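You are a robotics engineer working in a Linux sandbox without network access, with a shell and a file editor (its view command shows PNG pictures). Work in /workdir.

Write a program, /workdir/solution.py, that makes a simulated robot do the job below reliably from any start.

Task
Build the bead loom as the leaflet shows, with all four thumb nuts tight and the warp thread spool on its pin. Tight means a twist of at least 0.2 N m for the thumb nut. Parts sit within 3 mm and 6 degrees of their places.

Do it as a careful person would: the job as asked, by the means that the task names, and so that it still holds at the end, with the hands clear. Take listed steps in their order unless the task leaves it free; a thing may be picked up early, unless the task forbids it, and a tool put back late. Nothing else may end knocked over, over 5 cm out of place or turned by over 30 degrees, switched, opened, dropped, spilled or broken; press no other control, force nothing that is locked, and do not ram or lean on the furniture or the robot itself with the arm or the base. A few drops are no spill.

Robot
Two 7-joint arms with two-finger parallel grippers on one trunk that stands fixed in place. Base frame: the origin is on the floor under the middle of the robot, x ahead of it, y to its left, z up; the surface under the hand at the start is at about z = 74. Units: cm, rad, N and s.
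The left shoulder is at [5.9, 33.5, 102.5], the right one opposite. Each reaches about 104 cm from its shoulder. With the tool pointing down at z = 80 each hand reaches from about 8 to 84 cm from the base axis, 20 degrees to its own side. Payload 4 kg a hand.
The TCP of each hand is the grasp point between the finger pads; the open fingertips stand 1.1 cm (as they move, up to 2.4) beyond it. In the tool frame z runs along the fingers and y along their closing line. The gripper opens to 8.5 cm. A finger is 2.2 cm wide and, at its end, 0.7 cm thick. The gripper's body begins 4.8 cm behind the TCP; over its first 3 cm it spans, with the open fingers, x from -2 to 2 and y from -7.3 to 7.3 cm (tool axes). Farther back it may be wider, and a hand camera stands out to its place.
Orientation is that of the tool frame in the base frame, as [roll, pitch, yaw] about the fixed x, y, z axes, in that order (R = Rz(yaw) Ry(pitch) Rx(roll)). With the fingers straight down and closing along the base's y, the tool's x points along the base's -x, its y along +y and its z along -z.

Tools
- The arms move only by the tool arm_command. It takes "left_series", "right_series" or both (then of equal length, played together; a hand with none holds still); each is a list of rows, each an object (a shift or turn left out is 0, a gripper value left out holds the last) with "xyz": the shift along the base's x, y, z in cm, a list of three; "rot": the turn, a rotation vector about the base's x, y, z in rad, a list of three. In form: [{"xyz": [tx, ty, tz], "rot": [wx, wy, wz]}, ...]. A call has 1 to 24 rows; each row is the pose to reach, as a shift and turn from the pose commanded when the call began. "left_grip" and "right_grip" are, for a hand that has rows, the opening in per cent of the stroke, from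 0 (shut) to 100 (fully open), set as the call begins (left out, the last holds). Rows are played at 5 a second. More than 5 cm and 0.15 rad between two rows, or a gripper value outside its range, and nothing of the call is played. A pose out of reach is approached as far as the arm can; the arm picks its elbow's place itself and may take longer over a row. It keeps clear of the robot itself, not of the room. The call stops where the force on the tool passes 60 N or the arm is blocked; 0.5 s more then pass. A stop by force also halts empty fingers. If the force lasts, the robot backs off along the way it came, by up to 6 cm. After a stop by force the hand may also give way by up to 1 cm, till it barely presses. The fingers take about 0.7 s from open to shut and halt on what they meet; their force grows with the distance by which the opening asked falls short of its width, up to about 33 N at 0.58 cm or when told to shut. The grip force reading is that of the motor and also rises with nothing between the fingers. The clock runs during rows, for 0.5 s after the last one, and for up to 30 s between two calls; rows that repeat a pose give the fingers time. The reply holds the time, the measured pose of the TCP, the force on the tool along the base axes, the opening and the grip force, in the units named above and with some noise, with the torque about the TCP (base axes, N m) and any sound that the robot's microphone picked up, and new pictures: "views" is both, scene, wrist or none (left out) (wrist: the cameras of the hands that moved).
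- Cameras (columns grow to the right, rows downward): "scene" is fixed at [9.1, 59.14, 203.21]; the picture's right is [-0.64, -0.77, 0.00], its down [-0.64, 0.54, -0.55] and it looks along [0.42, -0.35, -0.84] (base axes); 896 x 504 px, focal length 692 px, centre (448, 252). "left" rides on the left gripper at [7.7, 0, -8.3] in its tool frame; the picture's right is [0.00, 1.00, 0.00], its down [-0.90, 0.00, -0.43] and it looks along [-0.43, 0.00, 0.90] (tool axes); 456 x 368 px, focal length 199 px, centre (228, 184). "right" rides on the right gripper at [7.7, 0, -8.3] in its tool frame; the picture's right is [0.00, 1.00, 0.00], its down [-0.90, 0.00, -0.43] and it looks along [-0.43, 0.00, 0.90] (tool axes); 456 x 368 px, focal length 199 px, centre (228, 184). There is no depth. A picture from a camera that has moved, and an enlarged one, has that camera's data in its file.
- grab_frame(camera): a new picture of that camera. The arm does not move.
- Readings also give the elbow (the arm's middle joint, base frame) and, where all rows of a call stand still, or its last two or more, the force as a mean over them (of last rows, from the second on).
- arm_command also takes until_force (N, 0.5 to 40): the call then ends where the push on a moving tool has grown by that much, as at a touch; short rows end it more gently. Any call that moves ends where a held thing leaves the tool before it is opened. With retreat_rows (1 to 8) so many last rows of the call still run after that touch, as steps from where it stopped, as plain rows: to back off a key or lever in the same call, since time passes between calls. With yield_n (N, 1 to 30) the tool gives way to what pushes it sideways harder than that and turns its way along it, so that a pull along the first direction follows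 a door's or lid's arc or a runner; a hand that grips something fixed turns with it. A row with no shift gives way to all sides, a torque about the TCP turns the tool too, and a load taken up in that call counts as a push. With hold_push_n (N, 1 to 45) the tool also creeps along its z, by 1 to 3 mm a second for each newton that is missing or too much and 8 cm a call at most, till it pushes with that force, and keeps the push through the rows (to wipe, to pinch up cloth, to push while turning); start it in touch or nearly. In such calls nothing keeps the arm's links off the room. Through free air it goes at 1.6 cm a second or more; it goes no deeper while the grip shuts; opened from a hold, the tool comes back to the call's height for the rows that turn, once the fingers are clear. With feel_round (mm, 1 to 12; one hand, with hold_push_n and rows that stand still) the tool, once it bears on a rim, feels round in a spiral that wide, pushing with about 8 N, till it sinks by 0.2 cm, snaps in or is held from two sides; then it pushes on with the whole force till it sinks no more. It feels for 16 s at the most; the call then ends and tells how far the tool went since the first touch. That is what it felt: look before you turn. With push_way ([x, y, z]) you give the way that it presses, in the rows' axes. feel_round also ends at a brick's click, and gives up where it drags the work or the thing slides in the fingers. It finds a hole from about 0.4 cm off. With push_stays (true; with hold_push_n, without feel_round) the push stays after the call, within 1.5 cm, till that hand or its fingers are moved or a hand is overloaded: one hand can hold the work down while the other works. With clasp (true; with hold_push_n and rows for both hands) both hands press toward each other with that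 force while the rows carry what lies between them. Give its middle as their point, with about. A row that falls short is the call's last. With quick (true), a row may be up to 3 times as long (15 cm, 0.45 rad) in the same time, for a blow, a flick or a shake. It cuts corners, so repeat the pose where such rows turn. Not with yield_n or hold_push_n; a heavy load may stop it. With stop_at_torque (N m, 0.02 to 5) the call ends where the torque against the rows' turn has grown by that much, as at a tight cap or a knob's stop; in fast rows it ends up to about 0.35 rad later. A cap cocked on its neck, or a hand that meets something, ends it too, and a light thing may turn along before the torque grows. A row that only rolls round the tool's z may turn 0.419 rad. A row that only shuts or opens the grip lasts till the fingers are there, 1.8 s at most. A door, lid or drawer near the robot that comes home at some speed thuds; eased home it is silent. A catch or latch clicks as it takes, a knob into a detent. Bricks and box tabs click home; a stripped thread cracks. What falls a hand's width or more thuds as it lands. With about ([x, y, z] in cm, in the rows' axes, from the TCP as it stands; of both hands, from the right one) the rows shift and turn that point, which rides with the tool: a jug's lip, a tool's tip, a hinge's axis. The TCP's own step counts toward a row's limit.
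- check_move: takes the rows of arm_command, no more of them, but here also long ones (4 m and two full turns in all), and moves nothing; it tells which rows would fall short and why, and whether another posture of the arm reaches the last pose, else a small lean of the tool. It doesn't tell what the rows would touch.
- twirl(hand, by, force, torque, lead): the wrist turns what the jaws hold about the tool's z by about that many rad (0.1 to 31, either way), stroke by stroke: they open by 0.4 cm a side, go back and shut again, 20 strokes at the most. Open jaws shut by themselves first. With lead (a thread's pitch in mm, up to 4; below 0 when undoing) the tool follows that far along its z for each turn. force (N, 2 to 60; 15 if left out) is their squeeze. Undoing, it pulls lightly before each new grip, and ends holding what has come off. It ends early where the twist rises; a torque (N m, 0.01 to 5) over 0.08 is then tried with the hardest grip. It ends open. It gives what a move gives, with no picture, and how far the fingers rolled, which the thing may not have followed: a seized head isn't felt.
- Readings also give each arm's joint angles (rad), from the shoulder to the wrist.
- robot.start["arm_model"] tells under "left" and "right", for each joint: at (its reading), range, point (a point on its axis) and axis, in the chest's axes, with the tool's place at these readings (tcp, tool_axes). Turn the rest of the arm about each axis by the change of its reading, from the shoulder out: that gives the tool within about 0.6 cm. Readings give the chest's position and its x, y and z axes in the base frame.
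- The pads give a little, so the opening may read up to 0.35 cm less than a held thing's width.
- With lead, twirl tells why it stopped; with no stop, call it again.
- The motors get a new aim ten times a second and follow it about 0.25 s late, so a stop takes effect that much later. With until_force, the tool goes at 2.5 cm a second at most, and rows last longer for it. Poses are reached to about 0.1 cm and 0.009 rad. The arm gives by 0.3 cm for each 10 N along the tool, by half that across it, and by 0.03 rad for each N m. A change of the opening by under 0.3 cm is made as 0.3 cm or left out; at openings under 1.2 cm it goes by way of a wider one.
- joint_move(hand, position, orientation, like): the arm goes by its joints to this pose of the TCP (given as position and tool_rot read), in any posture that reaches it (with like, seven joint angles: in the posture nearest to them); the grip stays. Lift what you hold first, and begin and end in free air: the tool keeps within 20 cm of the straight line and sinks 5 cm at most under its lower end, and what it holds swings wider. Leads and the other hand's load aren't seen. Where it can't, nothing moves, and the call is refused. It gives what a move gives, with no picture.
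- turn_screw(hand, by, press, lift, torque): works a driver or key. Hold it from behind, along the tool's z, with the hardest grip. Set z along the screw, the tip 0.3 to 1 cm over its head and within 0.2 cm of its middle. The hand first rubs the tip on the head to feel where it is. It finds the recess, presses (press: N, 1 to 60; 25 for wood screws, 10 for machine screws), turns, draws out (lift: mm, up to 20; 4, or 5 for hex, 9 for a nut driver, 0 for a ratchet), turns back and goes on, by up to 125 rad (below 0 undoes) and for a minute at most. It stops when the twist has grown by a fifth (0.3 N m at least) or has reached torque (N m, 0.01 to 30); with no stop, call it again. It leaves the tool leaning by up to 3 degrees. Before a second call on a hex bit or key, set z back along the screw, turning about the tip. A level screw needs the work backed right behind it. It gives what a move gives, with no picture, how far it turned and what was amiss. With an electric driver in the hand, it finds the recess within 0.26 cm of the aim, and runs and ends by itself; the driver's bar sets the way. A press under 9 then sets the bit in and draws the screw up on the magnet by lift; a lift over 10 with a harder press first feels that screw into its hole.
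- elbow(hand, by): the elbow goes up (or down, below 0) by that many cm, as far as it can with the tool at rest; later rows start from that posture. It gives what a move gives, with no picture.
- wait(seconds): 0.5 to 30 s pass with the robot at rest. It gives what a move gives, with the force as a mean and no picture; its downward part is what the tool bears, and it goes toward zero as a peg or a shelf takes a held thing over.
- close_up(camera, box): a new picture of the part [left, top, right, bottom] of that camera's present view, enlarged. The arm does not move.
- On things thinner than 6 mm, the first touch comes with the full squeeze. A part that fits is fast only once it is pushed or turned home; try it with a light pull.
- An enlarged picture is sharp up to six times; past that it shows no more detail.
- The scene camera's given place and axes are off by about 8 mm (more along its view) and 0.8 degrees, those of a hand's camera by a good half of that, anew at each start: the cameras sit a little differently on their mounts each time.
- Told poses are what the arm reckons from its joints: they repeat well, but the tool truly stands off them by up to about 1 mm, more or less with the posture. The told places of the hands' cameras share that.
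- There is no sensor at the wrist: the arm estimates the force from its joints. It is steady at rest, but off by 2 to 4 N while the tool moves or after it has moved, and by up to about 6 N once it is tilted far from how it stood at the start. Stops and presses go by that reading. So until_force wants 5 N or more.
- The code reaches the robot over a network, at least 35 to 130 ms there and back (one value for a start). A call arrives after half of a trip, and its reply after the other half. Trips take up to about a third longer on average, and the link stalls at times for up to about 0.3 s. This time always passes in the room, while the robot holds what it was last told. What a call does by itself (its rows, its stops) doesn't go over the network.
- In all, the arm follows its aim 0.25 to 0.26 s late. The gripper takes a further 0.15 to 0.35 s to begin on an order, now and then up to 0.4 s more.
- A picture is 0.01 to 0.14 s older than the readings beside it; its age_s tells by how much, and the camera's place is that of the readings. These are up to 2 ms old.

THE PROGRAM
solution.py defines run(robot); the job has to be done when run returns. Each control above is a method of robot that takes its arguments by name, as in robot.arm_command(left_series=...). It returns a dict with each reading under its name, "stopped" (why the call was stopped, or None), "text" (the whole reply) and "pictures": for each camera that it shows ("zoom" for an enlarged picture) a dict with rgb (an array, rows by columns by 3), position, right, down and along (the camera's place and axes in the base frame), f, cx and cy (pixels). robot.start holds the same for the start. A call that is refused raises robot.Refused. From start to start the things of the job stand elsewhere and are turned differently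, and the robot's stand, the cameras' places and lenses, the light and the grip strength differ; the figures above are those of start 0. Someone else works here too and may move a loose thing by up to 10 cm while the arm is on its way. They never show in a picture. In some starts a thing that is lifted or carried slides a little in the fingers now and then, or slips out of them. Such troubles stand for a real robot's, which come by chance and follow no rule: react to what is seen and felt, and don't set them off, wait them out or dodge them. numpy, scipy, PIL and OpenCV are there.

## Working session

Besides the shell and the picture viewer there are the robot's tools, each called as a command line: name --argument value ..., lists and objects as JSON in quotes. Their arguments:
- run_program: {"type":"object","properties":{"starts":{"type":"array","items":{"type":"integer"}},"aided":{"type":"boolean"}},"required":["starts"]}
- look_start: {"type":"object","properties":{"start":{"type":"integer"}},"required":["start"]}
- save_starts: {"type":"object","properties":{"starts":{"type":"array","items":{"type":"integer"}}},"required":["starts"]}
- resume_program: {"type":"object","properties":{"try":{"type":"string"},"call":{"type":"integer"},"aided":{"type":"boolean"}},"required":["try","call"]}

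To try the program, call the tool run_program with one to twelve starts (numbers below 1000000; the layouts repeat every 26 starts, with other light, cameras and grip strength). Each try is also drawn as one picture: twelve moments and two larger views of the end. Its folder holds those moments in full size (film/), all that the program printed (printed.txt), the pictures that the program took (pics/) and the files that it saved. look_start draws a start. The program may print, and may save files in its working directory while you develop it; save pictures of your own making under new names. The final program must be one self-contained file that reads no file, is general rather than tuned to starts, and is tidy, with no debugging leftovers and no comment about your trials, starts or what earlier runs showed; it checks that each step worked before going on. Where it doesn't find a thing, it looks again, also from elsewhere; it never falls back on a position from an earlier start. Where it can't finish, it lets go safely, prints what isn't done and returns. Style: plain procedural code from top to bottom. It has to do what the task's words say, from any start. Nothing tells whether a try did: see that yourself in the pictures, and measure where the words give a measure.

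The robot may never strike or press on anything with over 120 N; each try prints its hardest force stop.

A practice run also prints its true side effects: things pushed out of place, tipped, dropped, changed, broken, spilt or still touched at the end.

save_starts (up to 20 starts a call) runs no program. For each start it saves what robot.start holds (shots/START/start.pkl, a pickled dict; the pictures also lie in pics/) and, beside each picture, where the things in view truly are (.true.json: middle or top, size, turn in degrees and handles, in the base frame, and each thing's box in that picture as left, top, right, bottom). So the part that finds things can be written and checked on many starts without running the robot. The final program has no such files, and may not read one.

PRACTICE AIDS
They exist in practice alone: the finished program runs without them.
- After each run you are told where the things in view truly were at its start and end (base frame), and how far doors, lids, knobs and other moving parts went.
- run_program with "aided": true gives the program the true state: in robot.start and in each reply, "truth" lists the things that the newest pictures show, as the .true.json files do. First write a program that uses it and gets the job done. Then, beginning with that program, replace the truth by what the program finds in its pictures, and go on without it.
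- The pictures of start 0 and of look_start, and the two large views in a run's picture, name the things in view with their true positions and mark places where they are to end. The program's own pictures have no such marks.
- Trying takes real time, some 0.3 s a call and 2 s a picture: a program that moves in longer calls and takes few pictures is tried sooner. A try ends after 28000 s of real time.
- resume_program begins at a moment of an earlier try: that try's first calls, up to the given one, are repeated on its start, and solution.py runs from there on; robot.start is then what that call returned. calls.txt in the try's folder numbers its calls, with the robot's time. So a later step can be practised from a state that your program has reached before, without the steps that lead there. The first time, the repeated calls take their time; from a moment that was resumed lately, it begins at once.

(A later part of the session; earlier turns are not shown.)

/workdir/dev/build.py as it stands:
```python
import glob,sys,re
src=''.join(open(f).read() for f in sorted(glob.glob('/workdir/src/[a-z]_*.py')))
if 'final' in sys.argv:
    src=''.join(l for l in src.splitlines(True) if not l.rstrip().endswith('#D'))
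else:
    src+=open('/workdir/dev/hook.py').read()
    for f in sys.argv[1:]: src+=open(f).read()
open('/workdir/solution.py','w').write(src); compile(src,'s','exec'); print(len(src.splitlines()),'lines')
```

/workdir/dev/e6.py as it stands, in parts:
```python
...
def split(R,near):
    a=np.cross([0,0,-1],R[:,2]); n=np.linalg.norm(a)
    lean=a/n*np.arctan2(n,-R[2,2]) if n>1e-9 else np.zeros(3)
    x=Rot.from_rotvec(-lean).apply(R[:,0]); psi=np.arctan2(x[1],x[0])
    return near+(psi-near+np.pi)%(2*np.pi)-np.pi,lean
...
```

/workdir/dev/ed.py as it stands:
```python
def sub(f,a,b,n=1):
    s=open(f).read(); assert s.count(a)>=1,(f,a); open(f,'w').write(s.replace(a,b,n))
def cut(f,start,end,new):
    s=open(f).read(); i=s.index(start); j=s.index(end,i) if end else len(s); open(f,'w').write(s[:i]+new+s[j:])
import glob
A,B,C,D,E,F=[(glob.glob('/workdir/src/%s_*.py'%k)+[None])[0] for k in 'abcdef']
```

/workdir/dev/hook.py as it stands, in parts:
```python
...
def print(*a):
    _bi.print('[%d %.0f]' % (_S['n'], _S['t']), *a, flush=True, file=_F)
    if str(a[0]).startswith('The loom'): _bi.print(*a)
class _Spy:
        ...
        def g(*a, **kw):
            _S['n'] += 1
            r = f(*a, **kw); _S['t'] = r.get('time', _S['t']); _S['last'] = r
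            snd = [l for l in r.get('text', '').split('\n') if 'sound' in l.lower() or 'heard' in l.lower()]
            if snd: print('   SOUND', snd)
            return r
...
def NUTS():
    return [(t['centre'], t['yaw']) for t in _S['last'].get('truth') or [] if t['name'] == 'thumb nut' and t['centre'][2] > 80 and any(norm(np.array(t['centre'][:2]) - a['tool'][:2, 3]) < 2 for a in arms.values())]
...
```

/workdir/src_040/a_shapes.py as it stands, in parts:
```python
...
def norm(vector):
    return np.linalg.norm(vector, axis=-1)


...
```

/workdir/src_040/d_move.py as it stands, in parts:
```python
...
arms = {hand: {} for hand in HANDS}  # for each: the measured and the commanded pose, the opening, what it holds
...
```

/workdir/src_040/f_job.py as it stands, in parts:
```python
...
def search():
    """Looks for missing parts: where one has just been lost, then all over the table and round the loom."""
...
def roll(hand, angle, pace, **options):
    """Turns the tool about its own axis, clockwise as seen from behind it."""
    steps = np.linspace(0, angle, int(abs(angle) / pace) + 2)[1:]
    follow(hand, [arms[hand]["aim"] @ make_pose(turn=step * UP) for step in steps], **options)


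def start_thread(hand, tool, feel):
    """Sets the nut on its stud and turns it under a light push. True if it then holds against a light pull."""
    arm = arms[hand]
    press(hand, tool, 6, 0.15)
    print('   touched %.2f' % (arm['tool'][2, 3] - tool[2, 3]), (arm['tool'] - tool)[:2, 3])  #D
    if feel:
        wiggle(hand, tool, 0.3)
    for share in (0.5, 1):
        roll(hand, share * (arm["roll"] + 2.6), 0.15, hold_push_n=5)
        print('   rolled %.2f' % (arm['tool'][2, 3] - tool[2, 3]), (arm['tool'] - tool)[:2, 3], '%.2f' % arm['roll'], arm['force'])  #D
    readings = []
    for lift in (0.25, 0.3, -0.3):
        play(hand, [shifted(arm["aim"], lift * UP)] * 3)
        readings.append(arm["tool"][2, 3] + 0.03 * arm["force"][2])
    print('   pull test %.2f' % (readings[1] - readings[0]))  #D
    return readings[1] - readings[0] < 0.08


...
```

```bash
cd /workdir && sed -n 216,250p runs/040_start4065/log.txt | cut -c1-200; echo ......; grep -n "" runs/040_start4009/log.txt | awk -F'[[ ]' '$2>=340 && $2<=520' | cut -c1-200
```

```text
[479 1397]    rolled 1.55 [ 0.07  -0.048] -2.23 [-1.  -0.8  4.6]
[482 1400]    pull test 0.33
[486 1409]    held 0.19 0.24 [-0.001  0.58 ] -0.015 [0.04  0.138 0.131] w 2.56
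[486 1409]    loom 0.86 0.87 0.86 [0.028 0.007] 0.0016 [0.014 0.01 ]
[488 1412]    miss [-0.021 -0.043] [-0.002 -0.    -0.003]
[489 1413]    touched 1.55 [-0.021 -0.053]
[491 1422]    rolled 1.53 [ 0.079 -0.083] -0.21 [-0.4 -1.5  5. ]
[492 1426]    rolled 1.50 [0.099 0.067] -2.24 [0.5 0.5 4.7]
[495 1429]    pull test 0.29
[496 1430] Trying again: the nut doesn't go in.
[499 1434]    held 0.20 0.40 [-0.002  0.532] -0.034 [0.04  0.137 0.084] w 2.56
[501 1438]    put [-0.026 -0.024 -0.13 ] 2.56 [1.031, 0.764, 0.176, 1.747, -0.199, 0.648, -1.511]
[503 1441] fit nut left cost 0.00 [35.   5.  74.8] -> [40.5   11.072] 4.35 3.55
[507 1453]    seen nut True 0.83 [35.14   4.953 74.8  ] [ 0.14  -0.047 -0.   ]
[511 1461]    grip left nut 2.56 [-0.033 -0.007  0.016] [ 0.002 -0.002  0.004] [0.581, 0.686, -0.262, 1.99, 0.346, 0.508, -0.361]
[514 1468]    held 0.70 0.68 [-0.    -0.032] -0.031 [0.039 0.083 0.069] w 2.56
[516 1471]    held 0.65 0.61 [ 0.    -0.005] 0.017 [0.039 0.079 0.093] w 2.56
[516 1471]    loom 0.81 0.80 0.81 [ 0.002 -0.164] 0.0012 [0.009 0.009]
[518 1473]    held 0.83 0.79 [ 0.001 -0.027] -0.018 [0.039 0.064 0.066] w 2.56
[518 1473]    loom 0.81 0.81 0.81 [-0.006 -0.007] 0.0011 [0.007 0.007]
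[520 1476]    short left [40.653 11.073 85.29 ] [ 0.04   0.031 -0.6  ] [-0.004  0.002  0.003] [0.667, 0.482, 0.147, 1.913, -0.098, 0.752, -1.899]
[521 1477]    miss [ 0.027 -0.043] [-0.001 -0.005 -0.006]
[522 1478]    touched 1.53 [ 0.017 -0.043]
[523 1482]    rolled 1.51 [-0.053 -0.093] 0.07 [ 0.4 -0.3  4.4]
[524 1487]    rolled 1.49 [-0.053 -0.083] -2.10 [-1.4 -0.5  6. ]
[527 1490]    pull test 0.28
[531 1500]    held 0.34 0.80 [-0.001  0.457] -0.008 [0.039 0.06  0.059] w 2.53
[531 1500]    SLID
[531 1500]    loom 0.82 0.82 0.82 [-0.011  0.029] 0.0001 [0.011 0.01 ]
[533 1503]    short left [40.632 11.074 84.833] [-0.005  0.029 -0.457] [ 0.002  0.    -0.002] [0.681, 0.492, 0.176, 1.92, -0.14, 0.738, -1.859]
[534 1504]    miss [ 0.038 -0.014] [ 0.002 -0.003  0.   ]
[535 1505]    touched 1.94 [-0.002 -0.014]
[537 1514]    rolled 1.90 [-0.052  0.006] 0.05 [2.1 2.9 2.5]
[538 1519]    rolled 1.86 [-0.122 -0.014] -2.09 [0.6 0.9 6. ]
[541 1522]    pull test 0.25
......
159:[342 1034]    twirl [69.65 16.33 83.9 ] 83.81 the twist at the wrist rose to the torque asked for [([69.7, 16.3, 81.8], 45.0)]
160:[347 1039]    loom 0.88 0.89 0.88 [ 0.001 -0.079] -0.0033 [0.012 0.007]
161:[347 1039]    seated 0.85 [ 0.012  0.08  -0.022] [-0.  0.  0.]
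162:[347 1039] fit nut right cost 0.00 [ 52.992 -26.979  74.8  ] -> [61.448  6.659] 4.35 3.55
163:[351 1050]    seen nut True 0.85 [ 53.039 -26.984  74.8  ] [ 0.047 -0.005 -0.   ]
164:[355 1059]    grip right nut 2.6 [-0.021  0.043 -0.044] [-0.004  0.005 -0.004] [0.124, 0.752, -0.003, 1.761, 0.009, 0.623, 0.133]
165:[357 1065]    SOUND ['heard: thud']
166:[358 1066]    SOUND ['heard: thud']
167:[358 1066] Trying again: the nut has slipped out of the fingers.
168:[366 1086]    loom 0.91 0.91 0.91 [-0.125 -0.132] 0.0016 [0.008 0.006]
169:[376 1108]    found nut [44.75 36.   74.8 ] 1.00 0
170:[387 1134]    lies nut {0: 0.16, 0.92: 0.21, 1.57: 0.24, 3.14: 0.14}
171:[387 1134]    found nut [44.75 39.75 74.8 ] 1.00 0
172:[397 1156]    lies nut {0: 0.11, 0.92: 0.16, 1.57: 0.18, 3.14: 0.14}
173:[397 1156]    strays nut [(array([67.7, 19.5, 79.7]), 0.157), (array([69. ,  0.8, 80.4]), 0.15)]
174:[420 1212]    loom 0.84 0.85 0.84 [0.077 0.051] 0.0002 [0.01  0.006]
175:[433 1240]    strays nut [(array([68.3, -1.4, 78.1]), 0.209), (array([68.7, -1.4, 76.6]), 0.181)]
176:[433 1240] relay left nut [78.187  8.051 74.8  ] -> [55.  7.] cost 0.9 False 0 0
177:[436 1256]    seen nut True 0.94 [78.107  8.197 74.8  ] [-0.08   0.146 -0.   ]
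178:[436 1256] Trying again: there is no room to take the nut.
179:[436 1256] relay left nut [78.107  8.197 74.8  ] -> [55.  5.] cost 1.4 False 0 0
180:[439 1262]    seen nut True 0.90 [78.141  8.153 74.8  ] [ 0.034 -0.044 -0.   ]
181:[439 1262] Trying again: there is no room to take the nut.
182:[439 1262] relay left nut [78.141  8.153 74.8  ] -> [55.  9.] cost 0.9 False 0 0
183:[442 1268]    seen nut True 0.94 [78.156  8.168 74.8  ] [ 0.014  0.015 -0.   ]
184:[442 1268] Trying again: there is no room to take the nut.
185:[442 1268] relay left nut [78.156  8.168 74.8  ] -> [55.  9.] cost 1.4 False 0 0
186:[445 1274]    seen nut True 0.92 [78.128  8.166 74.8  ] [-0.028 -0.002 -0.   ]
187:[449 1283]    grip left nut 2.56 [ 0.018  0.055 -0.028] [ 0.     0.    -0.002] [0.077, 1.346, -0.368, 0.501, -0.08, 1.187, 1.328]
188:[454 1292]    put [0.047 0.021 0.   ] 2.56 [-0.077, 0.874, -0.461, 1.77, -0.173, 0.358, 1.295]
189:[456 1295] fit nut left cost 0.00 [55.   9.  74.8] -> [61.542  6.61 ] 4.35 3.55
190:[459 1300]    seen nut True 0.88 [55.101  9.039 74.8  ] [ 0.101  0.039 -0.   ]
191:[463 1310]    grip left nut 2.56 [-0.015  0.017  0.046] [-0.006 -0.003  0.002] [0.508, 0.869, 0.103, 1.475, -0.115, 0.806, 0.079]
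192:[466 1316]    held 0.88 0.90 [-0.001  0.046] -0.059 [0.039 0.061 0.054] w 2.56
193:[468 1318]    held 0.90 0.92 [-0.002  0.045] -0.059 [0.039 0.057 0.049] w 2.56
194:[468 1318]    loom 0.94 0.94 0.94 [0.046 0.018] 0.0007 [0.01  0.006]
195:[470 1320]    held 0.89 0.84 [-0.     0.071] -0.008 [0.039 0.067 0.072] w 2.56
196:[470 1320]    loom 0.92 0.92 0.92 [0.001 0.007] 0.0001 [0.009 0.005]
197:[472 1323]    miss [-0.027 -0.047] [ 0.     0.001 -0.007]
198:[473 1326]    touched 0.60 [-0.057 -0.017]
199:[474 1330]    rolled 0.55 [-0.057 -0.017] -0.18 [-1.5  0.2  5.7]
200:[475 1334]    rolled 0.50 [-0.077 -0.027] -2.30 [-0.8  0.2  3.1]
201:[478 1338]    pull test -0.20
202:[479 1411]    twirl [61.41  6.61 84.07] 83.81  [([61.4, 6.6, 82.1], 34.0)]
203:[482 1493]    twirl [61.39  6.64 83.68] 83.81 the twist at the wrist rose to the torque asked for [([61.4, 6.6, 81.8], 140.0)]
204:[489 1522]    hard stroke 38.9 0.31 [([61.4, 6.6, 81.8], 116.0)]
205:[492 1540]    twirl [61.39  6.64 83.94] 83.81 the twist at the wrist rose to the torque asked for [([61.4, 6.6, 81.8], 116.0)]
206:[497 1546]    loom 0.87 0.87 0.87 [-0.071  0.016] 0.0009 [0.018 0.007]
207:[497 1546]    seated 0.81 [-0.034  0.099 -0.04 ] [-0.  0. -0.]
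208:[520 1593]    loom 0.85 0.85 0.85 [-0.02   0.004] -0.0018 [0.009 0.006]
```

```bash
cd /workdir && python3 - <<'EOF'
import glob,re,numpy as np
R=[]
for f in sorted(glob.glob('runs/0[1-4]*/log.txt')):
    L=open(f).read().split('\n')
    for i,l in enumerate(L):
        if 'pull test' in l:
            try: v=float(l.split()[-1])
            except: continue
            prev=L[max(0,i-6):i]
            t=[float(re.search(r'touched (\S+)',p).group(1)) for p in prev if 'touched' in p]
            r=[float(re.search(r'rolled (\S+)',p).group(1)) for p in prev if 'rolled' in p]
            R.append((v,f.split('/')[1],t[-1:],r[-2:],L[i+1][:90]))
print(len(R))
for r in sorted(R):
    if (r[0]>-0.03 and not (r[1]=='040_start4065' and r[2][0]>1.2)) or (r[3] and (r[3][-1]>0.6 or r[3][-1]<0.33) and r[1]!='040_start4065'): print(r)
EOF
grep -n "STUD_TOP\|BASE_TOP =" src/a_shapes.py | head -4; grep -n -A12 '"nut"' src/a_shapes.py | head -30
```

```text
328
(-0.1, '029_start1016', [0.93], [0.8, 0.69], '[348 778]    twirl [69.37 13.05 84.04] 83.81  [([69.4, 13.0, 82.1], -42.0)]')
(-0.1, '031_start1024', [0.6], [0.59, 0.19], '[374 794]    twirl [69.61  5.86 84.12] 83.80  [([69.8, 5.9, 82.2], -129.0)]')
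(-0.09, '031_start1024', [0.92], [0.87, 0.82], '[968 2812]    twirl [60.47 14.93 84.56] 83.81  [([60.5, 14.9, 82.1], -109.0)]')
(-0.01, '015_start30', [0.58], [0.54, 0.47], '[344 902]    twirl [71.07  7.55 84.05] 83.80 None 12.741 5 [([71.1, 7.5, 82.1], 151.0)]')
(-0.01, '040_start2007', [0.6], [0.54, 0.46], '[400 1268]    twirl [61.26  6.51 84.14] 83.81  [([61.3, 6.6, 82.1], 153.0)]')
(0.01, '022_start33', [0.58], [0.52, 0.48], '[928 2026]    twirl [60.98 -5.73 84.18] 83.81  [([61.0, -5.8, 82.1], -54.0)]')
(0.02, '015_start43', [0.58], [0.54, 0.52], '[405 1317]    twirl [62.1  18.32 84.27] 83.81 None 13.265 5 [([62.1, 18.3, 82.1], 33.0)]')
(0.06, '033_start1029', [0.57], [0.5, 0.45], '[255 550]    twirl [69.7   5.75 84.18] 83.81  [([69.8, 5.7, 82.1], -95.0)]')
(0.08, '040_start4065', [0.53], [0.5, 0.4], '[413 1260]    held 0.66 0.93 [ 0.001 -0.308] -0.044 [0.039 0.068 0.063] w 2.59')
(0.11, '040_start4065', [0.98], [0.65, 0.55], "[425 1284] Trying again: the nut doesn't go in.")
126:BASE_TOP = 1.8
127:STUD_TOP = 7.8
139:        + [post(x, y, (1.75, STUD_TOP), (0.3, 0.3), GREY, 12) for x, y in STUDS]),
140:    "stud": make_shape([post(0, 0, (0, STUD_TOP), (0.3, 0.3), GREY, 12)]),
155:    "nut": make_shape(
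156-        [post(0, 0, (0, 0.55), (0.85, 0.85), YELLOW), post(0, 0, (0.55, 1.5), (1.27, 1.27), YELLOW),
157-         post(0, 0, (1.5, 1.6), (1.27, 1.2), YELLOW)]),
158-    "spool": make_shape(
159-        [post(0, 0, (0, 0.75), (1.85, 1.55), YELLOW), post(0, 0, (0.75, 4.1), (1.56, 1.6), RED),
160-         post(0, 0, (4.1, 4.6), (1.6, 1.05), RED), post(0, 0, (4.6, 5.0), (1.04, 1.04), YELLOW)]),
161-    # Its origin is amid the lower edge of the sheet, and x points to its back.
162-    "leaflet": make_shape([prism(*[[(0, y, 0), (15.3, y, 26.6), (19.7, y, 0)] for y in (-21, 21)], GREY)]),
163-}
164-
165-
166-def make_thing(kind, pose, lie=0):
167-    """lie is the angle by which the thing has fallen over, about its own x axis; score is how well it has shown."""
```

```bash
cd /workdir && python3 - <<'EOF'
import glob,re,numpy as np
num=lambda s:[float(x) for x in re.findall(r'-?\d+\.?\d*',s)]
n=0;from collections import Counter;C=Counter();runs=0
for f in sorted(glob.glob('runs/0[2-4]*/log.txt')):
    L=open(f).read().split('\n')
    if any('DROP' in l for l in L) or len(L)<100: continue
    runs+=1
    for i,l in enumerate(L):
        m=re.search(r'the (\w+) has slipped',l)
        if m:
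            k=m.group(1); C[k]+=1
            if k not in('nut','spool','roller'): continue
            j=max(j for j in range(i) if re.search(r'\] (fit|relay) ',L[j]))
            a=re.findall(r'\[([^\]]*)\]',L[j]); s=np.array(num(a[1])[:2]); g=np.array(num(a[2])[:2])
            gi=[num(L[q].split(']')[0]) for q in range(j,i) if ' grip ' in L[q]]
            r=[q for q in L[i:i+25] if re.search(r'(rests|stray) '+k,q)]
            e=np.array(num(re.findall(r'\[([^\]]*)\]',r[0])[1])) if r else None
            d=None
            if e is not None:
                u=(g-s)/np.linalg.norm(g-s); t=(e[:2]-s)@u; d='along %.0f/%.0f aside %.0f z %.1f'%(t,np.linalg.norm(g-s),(e[0]-s[0])*u[1]-(e[1]-s[1])*u[0],e[2])
            print(f.split('/')[1][:3]+f.split('/')[1][9:],k,s.round(),g.round(),int(num(l)[0]-gi[-1][0]) if gi else '',d,'thud' if 'SOUND' in L[i-1] else '', 'STRAY' if r and 'stray' in r[0] else '')
print(runs,C)
EOF
```

```text
02157 nut [ 53. -27.] [ 49. -17.] 2 along -1/11 aside -0 z 74.8  
02157 nut [ 52. -31.] [ 49. -17.] 2 along -0/15 aside 0 z 74.8  
02537 roller [ 54. -29.] [ 60. -12.] 2 along 2/17 aside -1 z 75.3  
0291005 roller [53. 23.] [65. 27.] 2 along -0/13 aside -1 z 75.3  
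0291012 nut [38.  9.] [61.  9.] 2 None thud 
0291012 nut [69.  2.] [52. 18.] 2 along -6/23 aside 2 z 74.8  
029122 nut [71. 25.] [58.  9.] 3 along 8/21 aside 17 z 75.2 thud 
0311023 roller [ 65. -19.] [54. 18.] 2 along 1/39 aside -1 z 75.3  
0311024 nut [83. 17.] [71. 31.] 3 along 19/18 aside 0 z 74.8 thud 
0311024 nut [ 55. -13.] [61. 15.] 2 along 3/28 aside 2 z 74.7 thud STRAY
0311025 nut [45. 12.] [63.  5.] 2 along -2/20 aside 8 z 74.8  
0311025 nut [ 73. -21.] [63.  5.] 2 along -1/28 aside 7 z 74.8  
0321028 roller [ 72. -30.] [64.  2.] 3 along 1/33 aside -1 z 75.3  
0321030 nut [79. 10.] [71. 17.] 2 along -0/11 aside -0 z 75.2  
0321033 spool [40. -8.] [ 59. -16.] 2 along -0/20 aside 0 z 76.5  STRAY
0321034 roller [80. -8.] [79. -7.] 3 along 0/2 aside 0 z 75.3  
0331039 nut [61. 14.] [51. -5.] 3 along 25/22 aside -13 z 74.8  
0331039 nut [ 31. -50.] [42. -5.] 3 along 22/46 aside -2 z 74.8 thud 
0331039 nut [ 32. -25.] [42. -4.] 2 along 1/23 aside 0 z 74.8  
0331044 nut [ 69. -13.] [62.  9.] 2 along 2/23 aside 0 z 75.3  
0331048 nut [49.  5.] [68.  5.] 2 along 3/19 aside -5 z 74.8  
0331048 nut [52. 10.] [51. 12.] 2 along -0/2 aside 0 z 74.8  
0331048 nut [52.  9.] [49.  8.] 2 along 4/3 aside -3 z 74.8  
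0402007 nut [55.  1.] [61. 16.] 2 along 3/16 aside 0 z 74.8  
0402007 nut [52.  5.] [61. 16.] 2 along 1/14 aside 5 z 75.2  
0404009 nut [ 53. -27.] [61.  7.] 3 None thud 
0404020 roller [72. -8.] [59.  9.] 3 along 1/22 aside -0 z 75.3  
0404087 nut [ 59. -22.] [ 53. -13.] 2 along -4/11 aside -3 z 74.8  
0404092 nut [83. 17.] [71. 31.] 3 along 8/18 aside -0 z 75.2 thud 
68 Counter({'nut': 22, 'side': 11, 'bridge': 8, 'roller': 6, 'rail': 5, 'spool': 1})
```

```bash
cd /workdir && cat > /tmp/e4.py <<'EOF'
exec(open('/workdir/dev/ed.py').read())
sub(F,'''    return readings[1] - readings[0] < 0.08
''','''    holds = readings[1] - readings[0] < 0.18
    if not holds:  # the light loom may have come up with the nut, so turn it back before it is lifted
        roll(hand, arm["roll"] - 2.5, 0.15)
    return holds
''')
EOF
python3 /tmp/e4.py && cat > dev/pull.py <<'EOF'

_src = open(__file__).read() if False else None
_st = start_thread; _pl = play
def start_thread(hand, tool, feel):
    ok = _st(hand, tool, feel)
    if ok and not feel:
        roll(hand, arms[hand]["roll"] - 2.5, 0.15); print('UNDONE', arms[hand]['roll'], arms[hand]['force'], NUTS())
        return False
    return ok
TIGHT_AIM = 0
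EOF
sed -i '/_src/d' dev/pull.py; python3 dev/build.py dev/pull.py
```

```text
2083 lines
```

run_program --starts '[4065]' --aided true

```text
start 4065: the program ran to its end; ended at 2098 s after 726 calls; force stops 0; side effects: none; picture: runs/041_start4065/film.png
truly, at the start (base frame, cm): loom base middle [53.8, 3.1, 77.9], turned -90.0 degrees; loom side middle [50.7, 45.1, 76.0], turned 2.0 degrees; loom top rail middle [52.8, 27.2, 74.6], turned -6.0 degrees; warp roller middle [70.8, -35.6, 75.3], turned 80.0 degrees; spring bridge middle [44.2, -39.1, 75.7], turned -84.0 degrees; loom side middle [47.1, 56.7, 76.0], turned -166.0 degrees; loom top rail middle [55.6, 38.2, 74.6], turned -5.0 degrees; warp roller middle [65.1, -19.3, 75.3], turned 167.0 degrees; spring bridge middle [45.2, -21.4, 75.7], turned 131.0 degrees; warp thread spool middle [42.2, -7.7, 76.6], turned 102.0 degrees; thumb nut middle [43.5, 16.1, 74.8], turned 170.0 degrees; thumb nut middle [36.0, 3.4, 74.8], turned -55.0 degrees; thumb nut middle [65.3, 15.7, 74.8], turned -26.0 degrees; thumb nut middle [42.3, -2.2, 74.8], turned 104.0 degrees
truly, at the end (base frame, cm): loom base middle [46.1, 4.9, 77.9], turned -118.0 degrees; loom side middle [51.4, 5.2, 77.8], turned -118.0 degrees; loom top rail middle [51.4, 5.2, 80.4], turned -119.0 degrees; warp roller middle [41.4, -3.6, 79.3], turned 61.0 degrees; spring bridge middle [43.1, -0.9, 80.3], turned -118.0 degrees; loom side middle [43.4, 9.4, 77.8], turned 62.0 degrees; loom top rail middle [43.4, 9.5, 80.4], turned -119.0 degrees; warp roller middle [53.5, 18.3, 79.3], turned 62.0 degrees; spring bridge middle [51.9, 15.3, 80.3], turned -119.0 degrees; warp thread spool middle [38.9, -8.5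, 78.4], turned 131.0 degrees; thumb nut middle [45.6, 13.4, 81.8], turned -120.0 degrees; thumb nut middle [41.3, 5.5, 81.8], turned -102.0 degrees; thumb nut middle [53.5, 9.1, 81.8], turned 46.0 degrees; thumb nut middle [49.2, 1.2, 81.8], turned -166.0 degrees
The loom is built.
```

```bash
cd /workdir; grep -h -A9 "pull test" runs/041_start4065/log.txt | grep -v "twirl\|seated\|fit \|seen\|grip\|miss" | cut -c1-170 | head -70
```

```text
[259 516]    pull test -0.19
[261 524] UNDONE 1.85 [-0.9  1.9  1.9] [([58.6, 10.5, 82.4], 71.0)]
[262 525]    short left [58.58 10.59 86.11] [0.032 0.135 0.641] [-0.009 -0.004 -0.005] [0.449, 0.778, 0.096, 1.325, -0.084, 1.023, -1.854]
[265 528]    held 0.89 0.85 [-0.004  0.075] -0.121 [0.039 0.049 0.045] w 2.59
[265 528]    loom 0.64 0.85 0.85 [ 0.571 -0.296] -0.0045 [0.013 0.009]
[268 532]    touched 0.52 [0.01  0.037]
[270 541]    rolled 0.44 [ 0.11  -0.153] -0.02 [0.7 1.3 5.1]
[271 546]    rolled 0.37 [-0.09  -0.073] -2.31 [-2.2  1.3  4.1]
[274 549]    pull test -0.24
[285 725]    loom 0.87 0.87 0.87 [-0.07 -0.11] -0.0028 [0.012 0.008]
[295 746]    held 0.88 0.90 [ 0.002 -0.049] -0.032 [0.039 0.068 0.056] w 2.56
--
[307 767]    pull test -0.19
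[309 775] UNDONE 1.92 [ 0.1  1.9 -0.2] [([59.0, 2.1, 82.4], -116.0)]
[312 778]    held 0.93 0.91 [-0.     0.037] -0.020 [0.039 0.065 0.062] w 2.56
[312 778]    loom 0.80 0.80 0.80 [ 0.043 -0.02 ] 0.0014 [0.021 0.008]
[315 783]    touched 0.49 [ 0.018 -0.002]
[317 792]    rolled 0.44 [ 0.028 -0.012] -0.13 [-1.8  1.   5.4]
[318 796]    rolled 0.37 [ 0.018 -0.022] -2.32 [-2.6  0.9  4.8]
[321 800]    pull test -0.19
[335 977]    loom 0.81 0.81 0.81 [ 0.021 -0.06 ] 0.0006 [0.015 0.008]
--
[357 1017]    pull test -0.20
[359 1024] UNDONE 1.669 [-4.2 -2.3 -1.1] [([50.2, 11.3, 82.4], -84.0)]
[360 1026]    short left [50.29  11.27  86.111] [ 0.005 -0.015  0.592] [0.006 0.004 0.004] [0.709, 0.665, 0.408, 1.613, -0.302, 0.946, -1.672]
[363 1028]    held 0.90 0.89 [-0.001 -0.109] -0.018 [0.039 0.063 0.057] w 2.59
[363 1028]    loom 0.16 0.85 0.85 [0.358 0.729] 0.0262 [0.012 0.011]
[366 1033]    touched 0.49 [-0.098 -0.011]
[368 1042]    rolled 0.43 [-0.078 -0.031] -0.03 [-2.3  0.4  5.9]
[369 1046]    rolled 0.39 [-0.088 -0.021] -2.13 [-2.7  0.   2.8]
[372 1050]    pull test 0.04
[386 1226]    loom 0.83 0.83 0.83 [0.073 0.092] 0.0021 [0.01  0.008]
--
[408 1268]    pull test -0.14
[410 1275] UNDONE 1.724 [-2.5 -0.2 -1.7] [([49.4, 2.6, 82.4], 68.0)]
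[411 1276]    short left [49.4   2.57 86.11] [0.132 0.134 0.52 ] [0.013 0.002 0.001] [0.82, 0.726, 0.372, 1.475, -0.293, 1.005, -1.73]
[414 1279]    held 0.92 0.90 [ 0.001 -0.089] -0.040 [0.039 0.065 0.063] w 2.62
[414 1279]    loom 0.20 0.41 0.41 [-0.445  0.184] -0.0796 [0.023 0.012]
[414 1279] Trying again: the base has been moved.
[417 1284]    held 0.81 0.83 [-0.    -0.141] -0.019 [0.039 0.072 0.06 ] w 2.69
[418 1285]    short left [41.011  3.017 79.81 ] [-0.145  0.176 -0.96 ] [-0.002 -0.001 -0.013] [0.878, 0.668, 0.258, 1.784, -0.246, 0.719, -1.492]
[419 1286]    short left [41.011  3.017 79.81 ] [-0.145  0.176 -0.68 ] [-0.006 -0.006 -0.003] [0.867, 0.672, 0.248, 1.789, -0.25, 0.705, -1.477]
[421 1288]    put [-0.011  0.053  2.83 ] 2.24 [0.871, 0.689, 0.253, 1.789, -0.255, 0.7, -1.487]
--
[664 1824]    pull test -0.02
[666 1831] UNDONE 1.618 [-0.6  0.9 -0.3] [([41.4, 5.4, 82.4], -70.0)]
[669 1834]    held 0.83 0.92 [0.002 0.117] 0.002 [0.039 0.083 0.089] w 2.56
[669 1834]    loom 0.84 0.84 0.84 [ 0.012 -0.028] -0.0003 [0.014 0.007]
[672 1839]    touched 0.49 [-0.059 -0.025]
[674 1848]    rolled 0.44 [-0.049 -0.055] -0.18 [-2.8  0.1  2.3]
[675 1852]    rolled 0.40 [-0.069 -0.015] -2.09 [-2.8 -1.9  5. ]
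[678 1855]    pull test -0.13
[692 2033]    loom 0.79 0.78 0.79 [-0.005  0.087] -0.0060 [0.012 0.008]
```

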